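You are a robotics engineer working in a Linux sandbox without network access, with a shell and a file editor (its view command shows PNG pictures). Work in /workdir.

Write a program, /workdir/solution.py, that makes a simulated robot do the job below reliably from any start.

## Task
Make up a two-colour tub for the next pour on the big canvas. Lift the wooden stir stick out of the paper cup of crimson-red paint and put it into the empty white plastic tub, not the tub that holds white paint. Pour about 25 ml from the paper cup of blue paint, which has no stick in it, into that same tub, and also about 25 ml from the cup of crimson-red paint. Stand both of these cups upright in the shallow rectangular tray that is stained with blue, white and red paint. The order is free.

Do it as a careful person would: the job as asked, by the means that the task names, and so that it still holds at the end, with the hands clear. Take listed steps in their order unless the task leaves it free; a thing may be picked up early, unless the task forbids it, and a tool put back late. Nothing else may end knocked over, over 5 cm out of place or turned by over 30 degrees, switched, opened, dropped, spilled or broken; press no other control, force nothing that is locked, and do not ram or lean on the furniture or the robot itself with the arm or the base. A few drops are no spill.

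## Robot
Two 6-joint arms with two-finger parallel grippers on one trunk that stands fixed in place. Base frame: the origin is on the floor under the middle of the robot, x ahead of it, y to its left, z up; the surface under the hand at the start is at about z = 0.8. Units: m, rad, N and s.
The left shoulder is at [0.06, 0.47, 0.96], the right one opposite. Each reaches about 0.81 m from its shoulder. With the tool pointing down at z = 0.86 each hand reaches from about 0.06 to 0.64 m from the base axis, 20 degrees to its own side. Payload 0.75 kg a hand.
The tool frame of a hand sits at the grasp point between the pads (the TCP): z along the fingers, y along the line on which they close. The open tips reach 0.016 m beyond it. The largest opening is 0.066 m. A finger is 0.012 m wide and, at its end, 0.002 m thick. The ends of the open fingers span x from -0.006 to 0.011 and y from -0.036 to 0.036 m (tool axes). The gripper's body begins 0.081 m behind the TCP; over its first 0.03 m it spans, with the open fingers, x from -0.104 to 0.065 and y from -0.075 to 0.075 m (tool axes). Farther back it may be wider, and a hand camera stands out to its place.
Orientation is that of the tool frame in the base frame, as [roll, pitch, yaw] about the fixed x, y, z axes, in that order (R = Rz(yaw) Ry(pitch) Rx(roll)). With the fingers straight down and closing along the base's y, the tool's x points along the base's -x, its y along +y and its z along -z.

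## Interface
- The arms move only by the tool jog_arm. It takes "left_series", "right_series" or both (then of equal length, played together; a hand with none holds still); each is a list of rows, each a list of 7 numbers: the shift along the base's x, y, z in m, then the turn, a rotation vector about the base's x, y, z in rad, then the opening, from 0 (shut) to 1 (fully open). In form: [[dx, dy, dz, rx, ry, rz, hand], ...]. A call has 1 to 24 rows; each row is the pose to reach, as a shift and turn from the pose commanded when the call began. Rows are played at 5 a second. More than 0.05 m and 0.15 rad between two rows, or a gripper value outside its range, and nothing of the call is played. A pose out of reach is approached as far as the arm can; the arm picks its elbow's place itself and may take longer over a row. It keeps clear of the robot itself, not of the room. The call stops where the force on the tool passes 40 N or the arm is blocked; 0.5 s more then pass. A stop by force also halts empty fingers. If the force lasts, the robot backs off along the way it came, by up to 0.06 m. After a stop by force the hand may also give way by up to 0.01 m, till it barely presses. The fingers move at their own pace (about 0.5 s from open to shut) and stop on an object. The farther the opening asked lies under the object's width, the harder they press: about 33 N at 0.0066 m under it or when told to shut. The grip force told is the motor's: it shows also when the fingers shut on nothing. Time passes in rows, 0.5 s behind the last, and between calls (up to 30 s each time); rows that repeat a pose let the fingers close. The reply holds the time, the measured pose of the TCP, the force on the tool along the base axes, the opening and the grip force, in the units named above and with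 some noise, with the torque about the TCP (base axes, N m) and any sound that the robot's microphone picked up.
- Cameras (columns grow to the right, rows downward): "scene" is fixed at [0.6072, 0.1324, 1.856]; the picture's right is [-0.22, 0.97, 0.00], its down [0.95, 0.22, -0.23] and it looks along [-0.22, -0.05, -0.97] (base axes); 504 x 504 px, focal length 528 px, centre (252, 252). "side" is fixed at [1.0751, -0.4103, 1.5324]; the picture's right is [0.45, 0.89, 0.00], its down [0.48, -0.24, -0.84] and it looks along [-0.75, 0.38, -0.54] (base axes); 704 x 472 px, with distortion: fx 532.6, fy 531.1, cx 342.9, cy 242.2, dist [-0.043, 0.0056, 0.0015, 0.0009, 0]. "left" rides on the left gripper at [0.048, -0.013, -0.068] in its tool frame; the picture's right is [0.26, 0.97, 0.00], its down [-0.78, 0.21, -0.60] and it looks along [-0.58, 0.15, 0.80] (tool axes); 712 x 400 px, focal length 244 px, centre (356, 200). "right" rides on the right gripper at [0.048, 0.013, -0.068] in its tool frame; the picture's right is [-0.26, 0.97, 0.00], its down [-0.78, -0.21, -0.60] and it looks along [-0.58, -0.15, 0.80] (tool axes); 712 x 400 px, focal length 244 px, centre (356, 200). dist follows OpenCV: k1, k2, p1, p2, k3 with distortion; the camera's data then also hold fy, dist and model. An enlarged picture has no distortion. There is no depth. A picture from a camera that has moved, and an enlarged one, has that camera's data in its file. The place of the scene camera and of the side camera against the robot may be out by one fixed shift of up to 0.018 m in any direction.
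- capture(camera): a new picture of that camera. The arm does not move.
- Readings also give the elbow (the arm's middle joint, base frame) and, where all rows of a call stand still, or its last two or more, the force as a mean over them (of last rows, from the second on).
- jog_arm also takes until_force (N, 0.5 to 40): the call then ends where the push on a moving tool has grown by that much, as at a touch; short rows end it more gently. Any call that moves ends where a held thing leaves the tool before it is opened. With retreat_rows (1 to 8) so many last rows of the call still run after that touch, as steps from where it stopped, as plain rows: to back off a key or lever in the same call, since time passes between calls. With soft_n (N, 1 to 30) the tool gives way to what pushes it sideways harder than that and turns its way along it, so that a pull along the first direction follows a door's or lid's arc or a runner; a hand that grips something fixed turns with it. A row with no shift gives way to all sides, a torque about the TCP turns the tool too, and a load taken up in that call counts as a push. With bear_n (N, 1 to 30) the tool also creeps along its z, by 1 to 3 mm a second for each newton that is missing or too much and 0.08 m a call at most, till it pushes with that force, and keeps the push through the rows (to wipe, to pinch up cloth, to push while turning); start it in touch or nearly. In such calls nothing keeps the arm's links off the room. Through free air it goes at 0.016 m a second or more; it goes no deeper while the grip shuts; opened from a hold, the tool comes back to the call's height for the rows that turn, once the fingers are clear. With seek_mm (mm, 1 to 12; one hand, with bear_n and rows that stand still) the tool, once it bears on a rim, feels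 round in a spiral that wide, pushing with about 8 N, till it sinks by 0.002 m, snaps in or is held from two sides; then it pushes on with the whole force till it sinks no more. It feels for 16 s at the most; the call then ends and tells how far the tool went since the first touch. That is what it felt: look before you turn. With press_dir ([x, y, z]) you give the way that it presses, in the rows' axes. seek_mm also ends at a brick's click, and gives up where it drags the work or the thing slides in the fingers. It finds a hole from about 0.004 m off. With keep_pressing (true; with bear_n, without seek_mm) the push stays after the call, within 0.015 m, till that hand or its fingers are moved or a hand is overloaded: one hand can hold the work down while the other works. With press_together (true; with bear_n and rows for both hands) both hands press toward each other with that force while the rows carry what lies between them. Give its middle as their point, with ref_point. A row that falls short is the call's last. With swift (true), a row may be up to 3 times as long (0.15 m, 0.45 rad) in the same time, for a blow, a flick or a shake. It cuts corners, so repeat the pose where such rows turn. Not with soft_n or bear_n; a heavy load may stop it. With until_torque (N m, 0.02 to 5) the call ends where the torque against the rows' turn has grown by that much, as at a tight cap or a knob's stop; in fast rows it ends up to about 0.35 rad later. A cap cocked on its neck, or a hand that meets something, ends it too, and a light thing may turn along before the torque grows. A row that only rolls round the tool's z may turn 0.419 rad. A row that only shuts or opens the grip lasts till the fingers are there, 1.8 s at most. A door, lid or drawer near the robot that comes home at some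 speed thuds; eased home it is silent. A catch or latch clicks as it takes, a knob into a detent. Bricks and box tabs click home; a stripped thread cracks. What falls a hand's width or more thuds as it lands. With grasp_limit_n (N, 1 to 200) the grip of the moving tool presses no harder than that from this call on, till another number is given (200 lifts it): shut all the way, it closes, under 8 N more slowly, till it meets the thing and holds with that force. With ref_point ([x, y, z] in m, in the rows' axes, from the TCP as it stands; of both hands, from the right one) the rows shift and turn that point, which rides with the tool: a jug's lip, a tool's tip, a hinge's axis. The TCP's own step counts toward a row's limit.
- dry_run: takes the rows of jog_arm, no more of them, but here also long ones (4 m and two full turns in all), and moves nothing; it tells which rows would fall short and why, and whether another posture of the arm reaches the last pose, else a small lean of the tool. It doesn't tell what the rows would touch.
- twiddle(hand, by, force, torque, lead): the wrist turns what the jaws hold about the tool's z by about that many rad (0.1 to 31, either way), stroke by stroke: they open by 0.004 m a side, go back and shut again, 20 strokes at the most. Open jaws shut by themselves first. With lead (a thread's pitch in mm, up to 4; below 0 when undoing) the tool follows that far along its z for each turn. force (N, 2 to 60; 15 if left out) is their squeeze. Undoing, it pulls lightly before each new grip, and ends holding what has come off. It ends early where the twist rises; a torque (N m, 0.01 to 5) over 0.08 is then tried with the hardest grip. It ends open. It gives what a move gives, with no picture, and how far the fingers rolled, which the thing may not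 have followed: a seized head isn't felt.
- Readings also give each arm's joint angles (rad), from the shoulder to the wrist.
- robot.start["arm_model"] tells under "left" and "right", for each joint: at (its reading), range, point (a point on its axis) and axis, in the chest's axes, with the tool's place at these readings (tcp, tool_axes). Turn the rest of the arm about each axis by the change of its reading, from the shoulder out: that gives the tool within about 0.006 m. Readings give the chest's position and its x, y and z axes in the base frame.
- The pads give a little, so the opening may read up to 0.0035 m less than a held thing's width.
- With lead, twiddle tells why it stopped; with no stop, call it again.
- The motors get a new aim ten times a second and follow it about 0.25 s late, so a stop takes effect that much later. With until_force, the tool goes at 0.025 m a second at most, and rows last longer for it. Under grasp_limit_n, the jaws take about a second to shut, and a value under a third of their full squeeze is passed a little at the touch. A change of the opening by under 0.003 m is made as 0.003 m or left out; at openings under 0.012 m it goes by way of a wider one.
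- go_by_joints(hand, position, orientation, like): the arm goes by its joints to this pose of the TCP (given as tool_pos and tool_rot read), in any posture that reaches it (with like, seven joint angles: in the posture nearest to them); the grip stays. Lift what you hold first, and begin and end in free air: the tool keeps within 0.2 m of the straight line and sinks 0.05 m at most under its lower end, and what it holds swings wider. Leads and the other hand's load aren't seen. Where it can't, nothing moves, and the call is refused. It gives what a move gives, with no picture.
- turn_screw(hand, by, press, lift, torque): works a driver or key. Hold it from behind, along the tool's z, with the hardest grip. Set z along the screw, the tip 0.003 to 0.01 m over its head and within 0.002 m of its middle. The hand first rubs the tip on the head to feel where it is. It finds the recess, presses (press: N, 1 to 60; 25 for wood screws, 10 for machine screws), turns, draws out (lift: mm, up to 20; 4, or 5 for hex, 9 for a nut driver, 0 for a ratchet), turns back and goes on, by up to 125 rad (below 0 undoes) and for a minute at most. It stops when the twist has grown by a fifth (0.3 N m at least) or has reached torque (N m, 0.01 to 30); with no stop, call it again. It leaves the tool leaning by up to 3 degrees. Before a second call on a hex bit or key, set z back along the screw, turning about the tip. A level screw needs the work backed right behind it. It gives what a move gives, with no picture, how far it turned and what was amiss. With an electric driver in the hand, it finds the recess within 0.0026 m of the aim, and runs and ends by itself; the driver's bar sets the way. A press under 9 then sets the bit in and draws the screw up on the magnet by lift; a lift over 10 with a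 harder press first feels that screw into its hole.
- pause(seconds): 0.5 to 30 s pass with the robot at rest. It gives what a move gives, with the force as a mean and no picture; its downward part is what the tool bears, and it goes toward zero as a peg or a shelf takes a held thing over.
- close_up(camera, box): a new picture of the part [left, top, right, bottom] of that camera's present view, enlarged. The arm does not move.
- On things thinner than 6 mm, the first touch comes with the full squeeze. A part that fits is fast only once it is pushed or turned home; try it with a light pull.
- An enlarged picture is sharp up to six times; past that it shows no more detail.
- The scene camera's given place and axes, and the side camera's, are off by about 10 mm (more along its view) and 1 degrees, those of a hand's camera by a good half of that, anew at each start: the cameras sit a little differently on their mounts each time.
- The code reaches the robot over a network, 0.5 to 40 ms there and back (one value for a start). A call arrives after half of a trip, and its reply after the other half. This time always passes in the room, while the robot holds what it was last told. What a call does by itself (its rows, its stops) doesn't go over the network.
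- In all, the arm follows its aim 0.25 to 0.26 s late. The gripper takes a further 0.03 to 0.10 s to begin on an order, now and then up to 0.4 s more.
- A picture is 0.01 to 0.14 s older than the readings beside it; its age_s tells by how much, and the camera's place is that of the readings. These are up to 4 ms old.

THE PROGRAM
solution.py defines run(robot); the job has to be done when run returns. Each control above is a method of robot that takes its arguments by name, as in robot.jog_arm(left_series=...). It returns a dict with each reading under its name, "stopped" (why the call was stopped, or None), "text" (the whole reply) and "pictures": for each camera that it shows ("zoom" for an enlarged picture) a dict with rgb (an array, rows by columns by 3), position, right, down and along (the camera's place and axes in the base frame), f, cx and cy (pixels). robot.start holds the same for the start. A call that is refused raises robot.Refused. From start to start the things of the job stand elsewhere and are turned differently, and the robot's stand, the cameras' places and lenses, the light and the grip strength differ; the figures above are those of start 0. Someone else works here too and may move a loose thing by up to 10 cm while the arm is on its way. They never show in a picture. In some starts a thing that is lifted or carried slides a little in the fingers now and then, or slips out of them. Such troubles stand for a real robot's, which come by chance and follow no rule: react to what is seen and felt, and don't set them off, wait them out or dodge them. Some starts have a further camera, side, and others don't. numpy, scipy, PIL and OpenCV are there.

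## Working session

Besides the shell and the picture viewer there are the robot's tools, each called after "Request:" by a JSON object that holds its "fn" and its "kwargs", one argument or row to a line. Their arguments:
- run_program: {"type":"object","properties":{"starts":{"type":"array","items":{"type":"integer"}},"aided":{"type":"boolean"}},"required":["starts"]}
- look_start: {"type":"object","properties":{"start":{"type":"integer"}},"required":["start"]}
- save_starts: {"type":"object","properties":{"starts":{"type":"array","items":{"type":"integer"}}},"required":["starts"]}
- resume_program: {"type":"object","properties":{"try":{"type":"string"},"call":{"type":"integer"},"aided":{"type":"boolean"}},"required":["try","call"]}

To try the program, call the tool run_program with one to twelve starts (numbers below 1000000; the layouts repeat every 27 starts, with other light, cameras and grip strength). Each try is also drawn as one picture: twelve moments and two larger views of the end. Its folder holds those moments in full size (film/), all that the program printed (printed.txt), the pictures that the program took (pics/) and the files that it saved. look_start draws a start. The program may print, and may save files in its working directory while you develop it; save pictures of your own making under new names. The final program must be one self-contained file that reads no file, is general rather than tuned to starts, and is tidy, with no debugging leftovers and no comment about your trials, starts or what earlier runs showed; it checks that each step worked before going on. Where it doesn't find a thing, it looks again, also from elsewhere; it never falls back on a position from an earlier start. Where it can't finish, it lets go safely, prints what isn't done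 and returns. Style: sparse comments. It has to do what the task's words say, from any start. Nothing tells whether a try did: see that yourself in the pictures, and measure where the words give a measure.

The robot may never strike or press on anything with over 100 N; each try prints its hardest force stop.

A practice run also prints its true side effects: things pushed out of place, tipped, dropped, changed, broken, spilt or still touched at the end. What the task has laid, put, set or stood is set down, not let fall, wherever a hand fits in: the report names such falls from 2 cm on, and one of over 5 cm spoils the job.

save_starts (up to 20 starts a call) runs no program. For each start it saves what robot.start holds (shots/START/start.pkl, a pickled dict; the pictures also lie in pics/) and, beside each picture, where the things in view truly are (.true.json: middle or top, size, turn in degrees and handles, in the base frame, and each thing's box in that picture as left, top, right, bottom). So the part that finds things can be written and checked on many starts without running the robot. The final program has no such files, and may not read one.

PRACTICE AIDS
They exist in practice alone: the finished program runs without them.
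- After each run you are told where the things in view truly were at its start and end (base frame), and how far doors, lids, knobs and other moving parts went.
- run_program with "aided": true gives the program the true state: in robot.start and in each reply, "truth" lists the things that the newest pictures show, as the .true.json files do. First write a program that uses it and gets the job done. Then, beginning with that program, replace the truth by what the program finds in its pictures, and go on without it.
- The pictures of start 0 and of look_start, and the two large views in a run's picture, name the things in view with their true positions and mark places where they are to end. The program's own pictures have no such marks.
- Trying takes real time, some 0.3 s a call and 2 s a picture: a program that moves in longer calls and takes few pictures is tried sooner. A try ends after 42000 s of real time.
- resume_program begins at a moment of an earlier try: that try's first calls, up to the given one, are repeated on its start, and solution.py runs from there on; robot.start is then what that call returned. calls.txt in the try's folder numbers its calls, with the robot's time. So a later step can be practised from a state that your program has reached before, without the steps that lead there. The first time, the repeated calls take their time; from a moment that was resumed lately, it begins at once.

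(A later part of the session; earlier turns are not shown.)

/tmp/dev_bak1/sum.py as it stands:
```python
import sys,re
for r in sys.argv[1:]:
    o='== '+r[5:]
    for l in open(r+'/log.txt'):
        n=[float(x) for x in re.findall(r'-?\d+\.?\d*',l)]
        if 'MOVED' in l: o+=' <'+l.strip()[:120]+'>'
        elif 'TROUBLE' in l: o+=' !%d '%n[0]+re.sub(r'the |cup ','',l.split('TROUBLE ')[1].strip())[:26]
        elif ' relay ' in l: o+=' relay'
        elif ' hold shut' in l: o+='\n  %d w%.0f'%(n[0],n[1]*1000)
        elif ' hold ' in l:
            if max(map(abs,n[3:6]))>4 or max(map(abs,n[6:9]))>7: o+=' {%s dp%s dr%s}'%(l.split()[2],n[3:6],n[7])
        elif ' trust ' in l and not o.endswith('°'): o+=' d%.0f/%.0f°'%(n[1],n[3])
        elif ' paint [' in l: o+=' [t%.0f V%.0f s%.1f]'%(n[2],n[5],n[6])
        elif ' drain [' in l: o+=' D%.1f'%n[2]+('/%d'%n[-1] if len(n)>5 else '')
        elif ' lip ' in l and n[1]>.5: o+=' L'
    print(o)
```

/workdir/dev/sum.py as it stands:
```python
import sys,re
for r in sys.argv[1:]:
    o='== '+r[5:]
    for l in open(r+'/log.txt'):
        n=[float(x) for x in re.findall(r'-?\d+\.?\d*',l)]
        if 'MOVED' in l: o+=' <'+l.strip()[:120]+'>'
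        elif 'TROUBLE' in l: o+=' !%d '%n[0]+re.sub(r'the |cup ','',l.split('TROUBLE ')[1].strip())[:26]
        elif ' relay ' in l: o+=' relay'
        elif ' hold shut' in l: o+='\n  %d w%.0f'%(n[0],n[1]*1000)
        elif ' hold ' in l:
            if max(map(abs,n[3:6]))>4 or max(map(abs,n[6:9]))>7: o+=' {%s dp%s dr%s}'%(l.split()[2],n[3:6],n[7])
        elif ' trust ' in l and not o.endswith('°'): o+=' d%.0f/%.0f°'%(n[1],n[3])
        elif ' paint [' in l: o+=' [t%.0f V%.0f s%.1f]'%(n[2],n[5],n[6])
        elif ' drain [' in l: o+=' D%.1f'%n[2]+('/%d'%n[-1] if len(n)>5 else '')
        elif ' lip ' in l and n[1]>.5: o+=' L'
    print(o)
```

```bash
cd /workdir; ls; ls dev runs; wc -l dev/p*.py
```

```text
__pycache__
dev
lay.py
m1.png
m2.png
mont.py
pics
runs
shots
solution.py
start0
dev:
a.py
arm0.py
base.py
build.sh
cal.pkl
data.py
dbg.py
ds.py
e1.py
e2.py
e3.py
e4.py
e5.py
ed.py
env.py
exp.sh
exp_head.py
fake.py
fk.sh
p1_base.py
p2_arm.py
p3_plan.py
p4_view.py
p5_find.py
p6_room.py
p7_job.py
pv.py
rows.pkl
sight.pkl
sum.py
sum.sh
t1.py
t2.py
t_cal.py
t_cal2.py
t_cal3.py
t_cal4.py
t_fing.py
t_floor.py
t_held.py
t_held2.py
t_level.py
t_pour.py
t_rim.py
t_scene.py
t_scene2.py
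t_stick.py
t_tray.py
t_tray2.py
tab.py
tail.py
x.py
x_spill.py

runs:
003_start0
004_start0
005_start0
005_start2
005_start7
006_start0
006_start2
007_start0
007_start4
008_start0
008_start4
009_start4
010_start1
010_start3
010_start5
010_start6
011_start0
011_start5
012_start0
012_start26
012_start3
012_start5
013_start0
013_start10
013_start11
013_start12
013_start13
013_start5
013_start8
013_start9
014_start8
015_start8
016_start12
017_start12
018_start12
019_start12
020_start12
021_start12
022_start12
023_start1
023_start10
023_start12
023_start2
023_start6
023_start8
024_start14
024_start15
024_start16
024_start22
024_start39
024_start8
025_start1
025_start17
025_start18
025_start19
025_start20
025_start21
026_start17
026_start18
026_start20
  129 dev/p1_base.py
  240 dev/p2_arm.py
  277 dev/p3_plan.py
  173 dev/p4_view.py
  338 dev/p5_find.py
  161 dev/p6_room.py
  438 dev/p7_job.py
   14 dev/pv.py
 1770 total
```

```bash
cd /workdir; python dev/sum.py runs/026_* | head -200; grep " pool " runs/026_*/log.txt; grep FORCE runs/026_*/log.txt
```

```text
== 026_start17 relay relay
  158 w5 d29/1°
  205 w6 d30/2° [t21 V64 s0.4] [t47 V63 s0.4] D63.7/63 [t55 V37 s0.4]
  356 w5 d26/5° [t22 V75 s0.3] [t44 V66 s0.4] D62.6/60 [t54 V42 s0.4]
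== 026_start18 relay relay
  158 w5 d29/5°
  209 w5 d30/4° [t22 V73 s0.6] [t45 V71 s0.5] D61.7/61 [t52 V44 s0.4] relay
  366 w5 d17/2°
  406 w4 d32/6° {lifted dp[-0.9, -1.7, 4.7] dr-7.3} d29/7° [t22 V80 s0.6] [t43 V80 s0.6] D58.1/59 [t49 V64 s0.6] D60.8/62 L L L [t49 V45 s0.5]
== 026_start20 relay relay
  142 w5 d29/4° !145 there is no room to set bl relay
  183 w5 d27/4° !186 there is no room to set bl relay
  224 w5 d27/6°
  269 w5 d31/3° [t22 V57 s0.2] [t49 V51 s0.4] D68.0/67 [t60 V23 s0.3]
  426 w6 d28/4° [t22 V97 s0.6] [t38 V91 s0.6] D55.7/52 [t46 V78 s0.4] D58.1/54 L [t46 V69 s0.4] D58.6/54 [t46 V62 s0.3]
runs/026_start17/log.txt: 219.4 pool [  1.539   0.696 -99.756] 0.336
runs/026_start17/log.txt: 275.4 pool [   0.358  -15.413 -112.756] 0.198
runs/026_start17/log.txt: 293.2 pool [   4.34   -18.279 -121.   ] 0.202
runs/026_start17/log.txt: 374.1 pool [  3.22    5.137 -84.735] 0.189
runs/026_start17/log.txt: 430.5 pool [  2.094   2.702 -89.176] 0.223
runs/026_start17/log.txt: 448.1 pool [  2.462   2.882 -88.924] 0.208
runs/026_start18/log.txt: 227.2 pool [   1.54     0.521 -100.78 ] 0.536
runs/026_start18/log.txt: 285.2 pool [  1.797   0.917 -96.541] 0.65
runs/026_start18/log.txt: 302.5 pool [  1.74    0.839 -96.482] 0.637
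runs/026_start18/log.txt: 422.4 pool [  1.766   0.7   -96.067] 0.643
runs/026_start18/log.txt: 477.5 pool [  1.547   0.559 -93.398] 0.682
runs/026_start18/log.txt: 494.6 pool [  1.635   0.731 -93.426] 0.695
runs/026_start18/log.txt: 577.9 pool [  1.738   0.869 -91.794] 0.709
runs/026_start18/log.txt: 596.0 pool [  1.805   1.02  -91.811] 0.714
runs/026_start20/log.txt: 288.7 pool [   6.155  -10.266 -117.955] 0.174
runs/026_start20/log.txt: 345.6 pool [   6.122  -12.03  -120.999] 0.195
runs/026_start20/log.txt: 364.0 pool [   6.259  -12.273 -120.997] 0.189
runs/026_start20/log.txt: 445.9 pool [   0.002   -1.44  -102.725] 0.251
runs/026_start20/log.txt: 502.1 pool [  0.842   1.959 -94.453] 0.37
runs/026_start20/log.txt: 519.1 pool [  0.073   1.599 -95.767] 0.368
runs/026_start20/log.txt: 584.8 pool [ -0.03    0.028 -97.59 ] 0.245
runs/026_start20/log.txt: 601.9 pool [  0.692   3.394 -89.   ] 0.236
runs/026_start20/log.txt: 653.2 pool [  0.264   0.681 -96.323] 0.384
runs/026_start20/log.txt: 671.1 pool [  0.747   0.297 -96.187] 0.385
runs/026_start17/log.txt: 163.7 FORCE [-19. -20.  -3.] stand [0.83 0.85 0.82 0.12 1.14 2.51]
runs/026_start17/log.txt: 165.9 FORCE [20. 22. -2.] stand [0.82 0.82 0.92 0.12 1.05 2.51]
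runs/026_start17/log.txt: 332.6 FORCE [-18.  14.  -7.] stand [0.65 0.58 0.9  0.15 1.33 2.3 ]
runs/026_start17/log.txt: 347.5 FORCE [-22.   8.  -6.] high [0.38 0.67 0.81 0.06 1.2  2.61]
runs/026_start17/log.txt: 363.4 FORCE [ 26. -11.   2.] spot empty tub [0.43 0.61 1.   0.1  1.03 2.54]
runs/026_start17/log.txt: 474.2 FORCE [-23.   3. -10.] spot tray [0.16 0.54 0.82 0.22 1.45 2.21]
runs/026_start18/log.txt:  81.1 FORCE [-23.   6.  -9.] near [0.27 0.59 0.91 0.24 1.11 1.21]
runs/026_start18/log.txt: 166.2 FORCE [-19. -16.  -6.] stand [0.76 0.59 0.98 0.13 1.23 2.62]
runs/026_start18/log.txt: 171.4 FORCE [19. 20. -3.] stand [0.8  0.73 1.08 0.21 1.02 2.49]
runs/026_start18/log.txt: 198.5 FORCE [-18.  19.  -8.] high [0.81 0.64 0.81 0.16 1.44 2.32]
runs/026_start18/log.txt: 204.8 FORCE [-17.  19.   0.] near [0.83 0.87 0.89 0.18 1.1  2.28]
runs/026_start18/log.txt: 205.7 FORCE [-18.  20.  -2.] near [0.83 0.87 0.87 0.18 1.11 2.28]
runs/026_start18/log.txt: 207.5 FORCE [-18.  18.  -1.] near [0.83 0.87 0.87 0.18 1.12 2.28]
runs/026_start18/log.txt: 325.6 FORCE [-25.   7. -13.] spot tray [0.3  0.52 0.82 0.14 1.6  2.44]
runs/026_start18/log.txt: 356.1 FORCE [-25.   7.  -6.] high [0.24 0.68 0.84 0.42 1.22 2.15]
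runs/026_start18/log.txt: 362.8 FORCE [-26.   8.   1.] near [0.27 0.91 0.87 0.49 0.94 2.04]
runs/026_start18/log.txt: 363.8 FORCE [-29.   8.  -1.] near [0.28 0.92 0.84 0.48 0.95 2.05]
runs/026_start18/log.txt: 364.7 FORCE [29. -8. -3.] near [0.28 0.91 0.86 0.48 0.95 2.05]
runs/026_start18/log.txt: 366.6 FORCE [29. -7. -1.] near [0.28 0.9  0.87 0.49 0.94 2.05]
runs/026_start18/log.txt: 396.9 FORCE [-24.   9.  -6.] high [0.32 0.62 0.84 0.16 1.43 2.31]
runs/026_start18/log.txt: 618.4 FORCE [-26.   9. -12.] spot tray [0.35 0.58 0.83 0.11 1.62 2.44]
runs/026_start20/log.txt:  23.9 FORCE [-24.  13. -12.]  [0.49 0.52 0.9  0.47 1.31 2.26]
runs/026_start20/log.txt:  28.5 FORCE [24.  0. 11.]  [-0.09  0.26  1.02  0.6   1.66  1.92]
runs/026_start20/log.txt: 148.8 FORCE [-22. -20.  -2.] stand [0.74 0.94 0.74 0.07 1.15 2.49]
runs/026_start20/log.txt: 171.2 FORCE [-17. -17.  -6.] high [0.72 0.65 0.81 0.07 1.34 2.48]
runs/026_start20/log.txt: 177.9 FORCE [-19. -16.  -4.] near [0.74 0.78 0.9  0.07 1.1  2.48]
runs/026_start20/log.txt: 179.0 FORCE [19. 17.  1.] near [0.74 0.78 0.91 0.07 1.09 2.49]
runs/026_start20/log.txt: 181.6 FORCE [-17. -17.   0.] near [0.75 0.88 0.87 0.06 1.03 2.49]
runs/026_start20/log.txt: 196.6 FORCE [20. 18.  4.] stand [0.74 0.6  0.89 0.08 1.3  2.5 ]
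runs/026_start20/log.txt: 213.2 FORCE [-20. -17.  -7.] high [0.7  0.66 0.82 0.12 1.28 2.46]
runs/026_start20/log.txt: 229.7 FORCE [-20. -22.  -4.] stand [0.84 0.88 0.75 0.1  1.16 2.62]
runs/026_start20/log.txt: 256.7 FORCE [-20.  21.  -9.] high [0.79 0.64 0.83 0.13 1.39 2.35]
runs/026_start20/log.txt: 261.4 FORCE [-18.  18.  -5.] near [0.79 0.73 0.98 0.15 1.12 2.3 ]
runs/026_start20/log.txt: 266.1 FORCE [-17.  19.   2.] near [0.8  0.83 0.95 0.14 1.05 2.31]
runs/026_start20/log.txt: 267.0 FORCE [-19.  20.  -1.] near [0.8  0.84 0.95 0.15 1.05 2.31]
runs/026_start20/log.txt: 269.0 FORCE [-16.  18.   0.] near [0.8  0.84 0.94 0.15 1.05 2.31]
runs/026_start20/log.txt: 418.5 FORCE [-28.   8.  -8.] high [0.26 0.65 0.84 0.15 1.28 2.46]
runs/026_start20/log.txt: 424.6 FORCE [-28.  10.  -0.] near [0.29 0.88 0.9  0.18 0.96 2.42]
runs/026_start20/log.txt: 426.5 FORCE [-28.  10.  -1.] near [0.29 0.89 0.88 0.18 0.97 2.43]
runs/026_start20/log.txt: 693.0 FORCE [-26.   4. -16.] spot tray [0.19 0.43 0.87 0.14 1.58 2.48]
```

```bash
cd /workdir; cat dev/p1_base.py dev/p2_arm.py
```

```text
"""Two-colour tub: stick into the empty tub, 25 ml each of blue and crimson, both cups into the tray.

A cup is wider than the jaws, so it is pinched by its wall with the hand camera looking into it.
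The amount poured is measured from the paint's edge on the cup's wall.
"""
import copy
import math
from dataclasses import dataclass

import cv2
import numpy as np
from scipy.optimize import brentq, least_squares
from scipy.spatial.transform import Rotation

TABLE = 0.8
CUP_HEIGHT, CUP_RIM, CUP_FOOT = 0.078, 0.0355, 0.025
TRAY_SIZE, TRAY_FLOOR = (0.19, 0.125), 0.004
STICK_LENGTH, STICK_WIDTH = 0.15, 0.015
CANVAS_SIZE, CANVAS_HEIGHT = (0.61, 0.457), 0.108
DOSE = 25.0

UP = np.array([0.0, 0.0, 1.0])


@dataclass(frozen=True)
class Thing:
    """For a round vessel also its rim, its colour inside, and the foot and slope of a stick leaning in it."""
    name: str
    height: float
    radius: float = 0.0
    bead: float = 0.0
    content: str = ""
    floor: float = 0.0
    lean: float = 0.0


RED = Thing("crimson cup", CUP_HEIGHT, CUP_RIM, 0.0017, "red", 0.022, 0.96)
BLUE = Thing("blue cup", CUP_HEIGHT, CUP_RIM, 0.0017, "blue", 0.022, 0.96)
TUB = Thing("empty tub", 0.108, 0.0535, 0.001, "shade", 0.04, 0.85)
TRAY = Thing("tray", 0.022)
STICK = Thing("stir stick", 0.002)
CUPS = (BLUE, RED)


class Trouble(Exception):
    """A step did not work out."""


# ---------------------------------------------------------------- geometry

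def rx(a):
    c, s = math.cos(a), math.sin(a)
    return np.array([[1, 0, 0], [0, c, -s], [0, s, c]])


def ry(a):
    c, s = math.cos(a), math.sin(a)
    return np.array([[c, 0, s], [0, 1, 0], [-s, 0, c]])


def rz(a):
    c, s = math.cos(a), math.sin(a)
    return np.array([[c, -s, 0], [s, c, 0], [0, 0, 1]])


def rot(v):
    return cv2.Rodrigues(np.asarray(v, float))[0]


def rotvec(R):
    return Rotation.from_matrix(R).as_rotvec()


def norm(v):
    return float(np.linalg.norm(v))


def unit(v):
    return np.asarray(v, float) / norm(v)


def wrap(a):
    return (a + math.pi) % (2 * math.pi) - math.pi


def heading(v):
    return math.atan2(v[1], v[0])


def at_height(p, z):
    return np.array([p[0], p[1], z])


def align(a, b):
    """The least rotation that takes direction a to direction b."""
    c = np.cross(a, b)
    return rot(c / max(norm(c), 1e-12) * math.atan2(norm(c), np.dot(a, b)))


def circle(n):
    a = np.arange(n) * 2 * math.pi / n
    return np.stack([np.cos(a), np.sin(a), 0 * a], 1)


@dataclass
class Pose:
    p: np.ndarray
    R: np.ndarray

    def __matmul__(self, other):
        return Pose(self.p + self.R @ other.p, self.R @ other.R)

    def inv(self):
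        return Pose(-self.R.T @ self.p, self.R.T)

    def apply(self, points):
        return np.asarray(points) @ self.R.T + self.p

    def shifted(self, d):
        return Pose(self.p + d, self.R)

    def back(self, distance):
        return self.shifted(-self.R[:, 2] * distance)


def tool_frame(azimuth, pitch, roll):
    """Fingers toward azimuth, pitched down; roll pi puts the hand camera on top."""
    return rz(azimuth) @ ry(pitch) @ rx(roll) @ ry(math.pi / 2)


# ---------------------------------------------------------------- arms

JOINTS = [0, 1, 3, 4, 5, 6]
PARKED = np.array([-0.3, -0.3, 1.5, 0.0, 1.8, 1.2])


class Kinematics:
    def __init__(self, start, hand):
        model = start["arm_model"][hand]
        points = np.array(model["point"])
        self.shoulder = np.array(start["chest position"]) + points[1]
        self.upper = norm(points[3] - points[1])
        self.fore = norm(points[5] - points[3])
        self.hand = norm(np.array(model["tcp"]) - points[5])
        self.sign = round(model["axis"][0][2])
        self.low, self.high = np.array(model["range"])[JOINTS].T
        elbow = rz(-self.sign * model["at"][0]) @ (points[3] - points[1])
        self.bend = math.atan2(elbow[0], elbow[2]) - model["at"][1]

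    def forward(self, q):
        turn = rz(self.sign * q[0])
        fore = turn @ ry(q[1] + q[2] - math.pi / 2)
        wrist = self.shoulder + turn @ ry(q[1] + self.bend)[:, 2] * self.upper + fore[:, 0] * self.fore
        R = fore @ rx(self.sign * q[3]) @ tool_frame(0, q[4], self.sign * q[5])
        return Pose(wrist + R[:, 2] * self.hand, R)

    def inverse(self, pose):
        """Joint angles with the wrist bent down, well away from stops and singular postures."""
        w = pose.p - pose.R[:, 2] * self.hand - self.shoulder
        c = (w @ w - self.upper ** 2 - self.fore ** 2) / (2 * self.upper * self.fore)
        if not -1 < c < math.cos(0.4):
            return None
        knee, azimuth = math.acos(c), heading(w)
        lean = math.atan2(math.hypot(w[0], w[1]), w[2]) - math.atan2(
            self.fore * math.sin(knee), self.upper + self.fore * c)
        M = (rz(azimuth) @ ry(lean + knee - math.pi / 2)).T @ pose.R @ ry(-math.pi / 2)
        q = np.array([self.sign * azimuth, lean - self.bend, knee + self.bend,
                      self.sign * math.atan2(M[1, 0], -M[2, 0]), math.acos(np.clip(M[0, 0], -1, 1)),
                      self.sign * math.atan2(M[0, 1], M[0, 2])])
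        ok = q[4] > 0.15 and np.all(q > self.low + 0.03) and np.all(q < self.high - 0.03)
        return q if ok else None

    def ease(self, q):
        """How far a posture is from the arm's limits: 1 is comfortable, 0 barely usable."""
        if q is None:
            return -1.0
        stops = min(np.min(q - self.low), np.min(self.high - q))
        return min(1.0, (q[2] - self.bend - 0.5) / 0.4, (q[4] - 0.3) / 0.3, (stops - 0.12) / 0.2,
                   (2.2 - abs(q[3])) / 0.4)


class Arm:
    def __init__(self, robot, hand):
        self.robot, self.hand = robot, hand
        self.kin = Kinematics(robot.start, hand)
        self.side = -self.kin.sign
        self.offsets, self.shift = np.zeros(6), np.zeros(3)
        self.opening = 1.0
        self.read(robot.start)
        self.friction = np.ones(6)
        self.aim, self.play = self.q.copy(), self.band(self.q) / 2
        self.mount = self.load = self.hold = self.first_hold = self.seen_width = self.origin = None

    def read(self, reply):
        self.q = np.array(reply[self.hand + "_joint angles"])[JOINTS]
        self.width = reply[self.hand + "_gripper_width"]
        self.reading = Pose(np.array(reply[self.hand + "_tool_pos"]),
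                            Rotation.from_euler("xyz", reply[self.hand + "_tool_rot"]).as_matrix())
        DBG.reply(self, reply)  #D

    @property
    def pose(self):
        """The reading, corrected by the joints' offsets and shifted to where the scene camera sees things."""
        error = self.kin.forward(self.q).inv() @ self.kin.forward(self.q + self.offsets)
        return (self.reading @ error).shifted(self.shift)

    @property
    def shoulder(self):
        return self.kin.shoulder + self.shift

    def solve(self, pose):
        q = self.kin.inverse(pose.shifted(-self.shift))
        return None if q is None else q - self.offsets

    def ease(self, pose):
        return self.kin.ease(self.solve(pose))

    def band(self, q):
        """How far each joint's aim must turn back before friction lets the joint follow."""
        tool = self.kin.forward(q)
        reach = norm((tool.p - tool.R[:, 2] * 0.15 - self.kin.shoulder)[:2])
        return self.friction * np.array([0.005, 0.012 + 0.055 * reach, 0.013, 0.004, 0.005, 0.005])

    def send(self, aims, **options):
        origin, band = self.kin.forward(self.aim), self.band(aims[-1])
        rows, play = [], self.play
        for last, aim in zip([self.aim] + aims, aims):
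            pose = self.kin.forward(aim)
            rows.append([*(pose.p - origin.p).tolist(), *rotvec(pose.R @ origin.R.T).tolist(), self.opening])
            play = np.clip(play - (aim - last), 0, self.band(aim))
        change = aims[-1] - self.aim
        expected = self.q + change + play - self.play
        reply = self.robot.jog_arm(**{self.hand + "_series": rows}, **options)
        self.read(reply)
        if reply["stopped"]:
            self.aim, self.play = self.q.copy(), band / 2
            if "left the tool" in reply["stopped"]:
                self.load = None
            raise Trouble(f"the {self.hand} arm was stopped: {reply['stopped']}")
        for joint in (1, 2):
            crossed = (play - self.play)[joint] / band[joint]
            if abs(crossed) > 0.7 and np.abs(change).max() < 0.25:
                surprise = (self.q - expected)[joint] * np.sign(crossed) / band[joint]
                self.friction[joint] = np.clip(self.friction[joint] * (1 + 0.6 * surprise), 0.5, 2)
        self.aim, self.play = aims[-1], play

    def follow(self, path):
        """Play joint postures, leading each joint across its friction band."""
        offset = self.q - self.aim - self.play
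        play, last, aims = self.play, self.q, [self.aim]
        for i, q in enumerate(path):
            ahead = path[min(i + 2, len(path) - 1)] - last
            goal = np.where(ahead > 0.002, 0, np.where(ahead < -0.002, self.band(q), play))
            play = goal if i == len(path) - 1 else play + np.clip(goal - play, -0.025, 0.025)
            last = q
            aims += self.split(aims[-1], q - offset - play)
        rows = aims[1:]
        for part in np.array_split(np.array(rows), math.ceil(len(rows) / 24)):
            self.send(list(part))

    def split(self, a, b):
        A, B = self.kin.forward(a), self.kin.forward(b)
        n = max(1, math.ceil(max(norm(B.p - A.p) / 0.042, norm(rotvec(B.R @ A.R.T)) / 0.135)))
        return [a + (b - a) * k / n for k in range(1, n + 1)]

    def postures(self, poses):
        path = [self.solve(pose) for pose in poses]
        if any(q is None for q in path) or np.abs(np.diff([self.q] + path, axis=0)).max() > 0.6:
            raise Trouble(f"the {self.hand} arm cannot follow this path")
        return path

    def glide(self, goal, step=0.015):
        self.follow(self.postures(straight(self.pose, goal, step)))

    def settle(self, goal, within):
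        """Nudge the aim until the readings agree with the goal."""
        q = self.postures([goal])[0]
        for _ in range(6):
            if norm(self.pose.p - goal.p) < within and norm(rotvec(self.pose.R @ goal.R.T)) < 0.025:
                return
            self.follow([(self.q + q) / 2, q])

    def reach(self, goal, step=0.015, within=0.002):
        self.glide(goal, step)
        self.settle(goal, within)
        DBG.miss(self, goal)  #D

    def put(self, goal):
        """Lower the load to goal, or till it sinks no more."""
        try:
            self.glide(goal, 0.005)
            for _ in range(3):
                height = self.pose.p[2]
                if height < goal.p[2] + 0.002:
                    break
                self.glide(Pose(at_height(self.pose.p, goal.p[2]), self.pose.R))
                if self.pose.p[2] > height - 0.001:
                    break
        except Trouble:
            if norm(self.pose.p - goal.p) > 0.012:
                raise
        DBG.miss(self, goal)  #D

    def swing(self, q):
        """Move by the joints."""
        far = max(norm(self.kin.forward(q).p - self.reading.p) / 0.03, np.abs(q - self.q).max() / 0.1)
        self.follow([self.q + (q - self.q) * s for s in eased(far)])

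    def go(self, goal):
        q = self.solve(goal)
        if q is None:
            raise Trouble(f"the {self.hand} arm cannot reach this pose")
        self.swing(q)

    def park(self):
        if np.abs(self.q - PARKED).max() > 0.1:
            self.swing(PARKED)

    def grip(self, opening, force=None, rows=3):
        self.opening = opening
        self.send([self.aim] * rows, **({"grasp_limit_n": force} if force else {}))

    def wait(self, seconds):
        self.read(self.robot.pause(seconds=seconds))

    def find_camera(self):
        picture = self.robot.capture(camera=self.hand)["pictures"][self.hand]
        mount, sure = find_mount(picture, self.reading, self.width)
        DBG.log("mount", self.hand, mount.p, sure)  #D
        if sure < 0.5:
            raise Trouble(f"the {self.hand} camera does not show the fingers")
        self.mount = mount

    def window(self):
        """A view that tells only which pixels the fingers and a held cup leave free."""
        picture = self.robot.start["pictures"][self.hand]
        view = hand_view({**picture, "rgb": np.full_like(picture["rgb"], 255)}, self.mount, self.width)
        view.clear[int(view.project(UP * 0.016)[1]):] = 0
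        return self.beside_cup(view)

    def beside_cup(self, view):
        return view.without(self.hold.inv().apply(CUP_POINTS * [1.08, 1.08, 1])) if self.load in CUPS else view

    def view(self, around=None):
        """A picture from the hand; with points given in the tool frame, a close-up of them."""
        if around is None:
            reply = self.robot.capture(camera=self.hand)
        else:
            reply = self.robot.close_up(camera=self.hand, box=self.window().box(around))
        DBG.pic(DBG.tag, reply, self)  #D
        view = hand_view(next(iter(reply["pictures"].values())), self.mount, self.width)
        if around is None:
            view = self.beside_cup(view)
        view.pose = self.pose @ self.mount
        return view


def eased(steps):
    """Fractions of a move that starts and ends gently."""
    n = max(2, math.ceil(steps * 1.3))
    s = np.arange(1, n + 1) / n
    return s - 0.6 * np.sin(2 * math.pi * s) / (2 * math.pi)


def straight(a, b, step):
    turn = rotvec(b.R @ a.R.T)
    return [Pose(a.p + (b.p - a.p) * s, rot(turn * s) @ a.R)
            for s in eased(max(norm(b.p - a.p) / step, norm(turn) / (4 * step)))]
```

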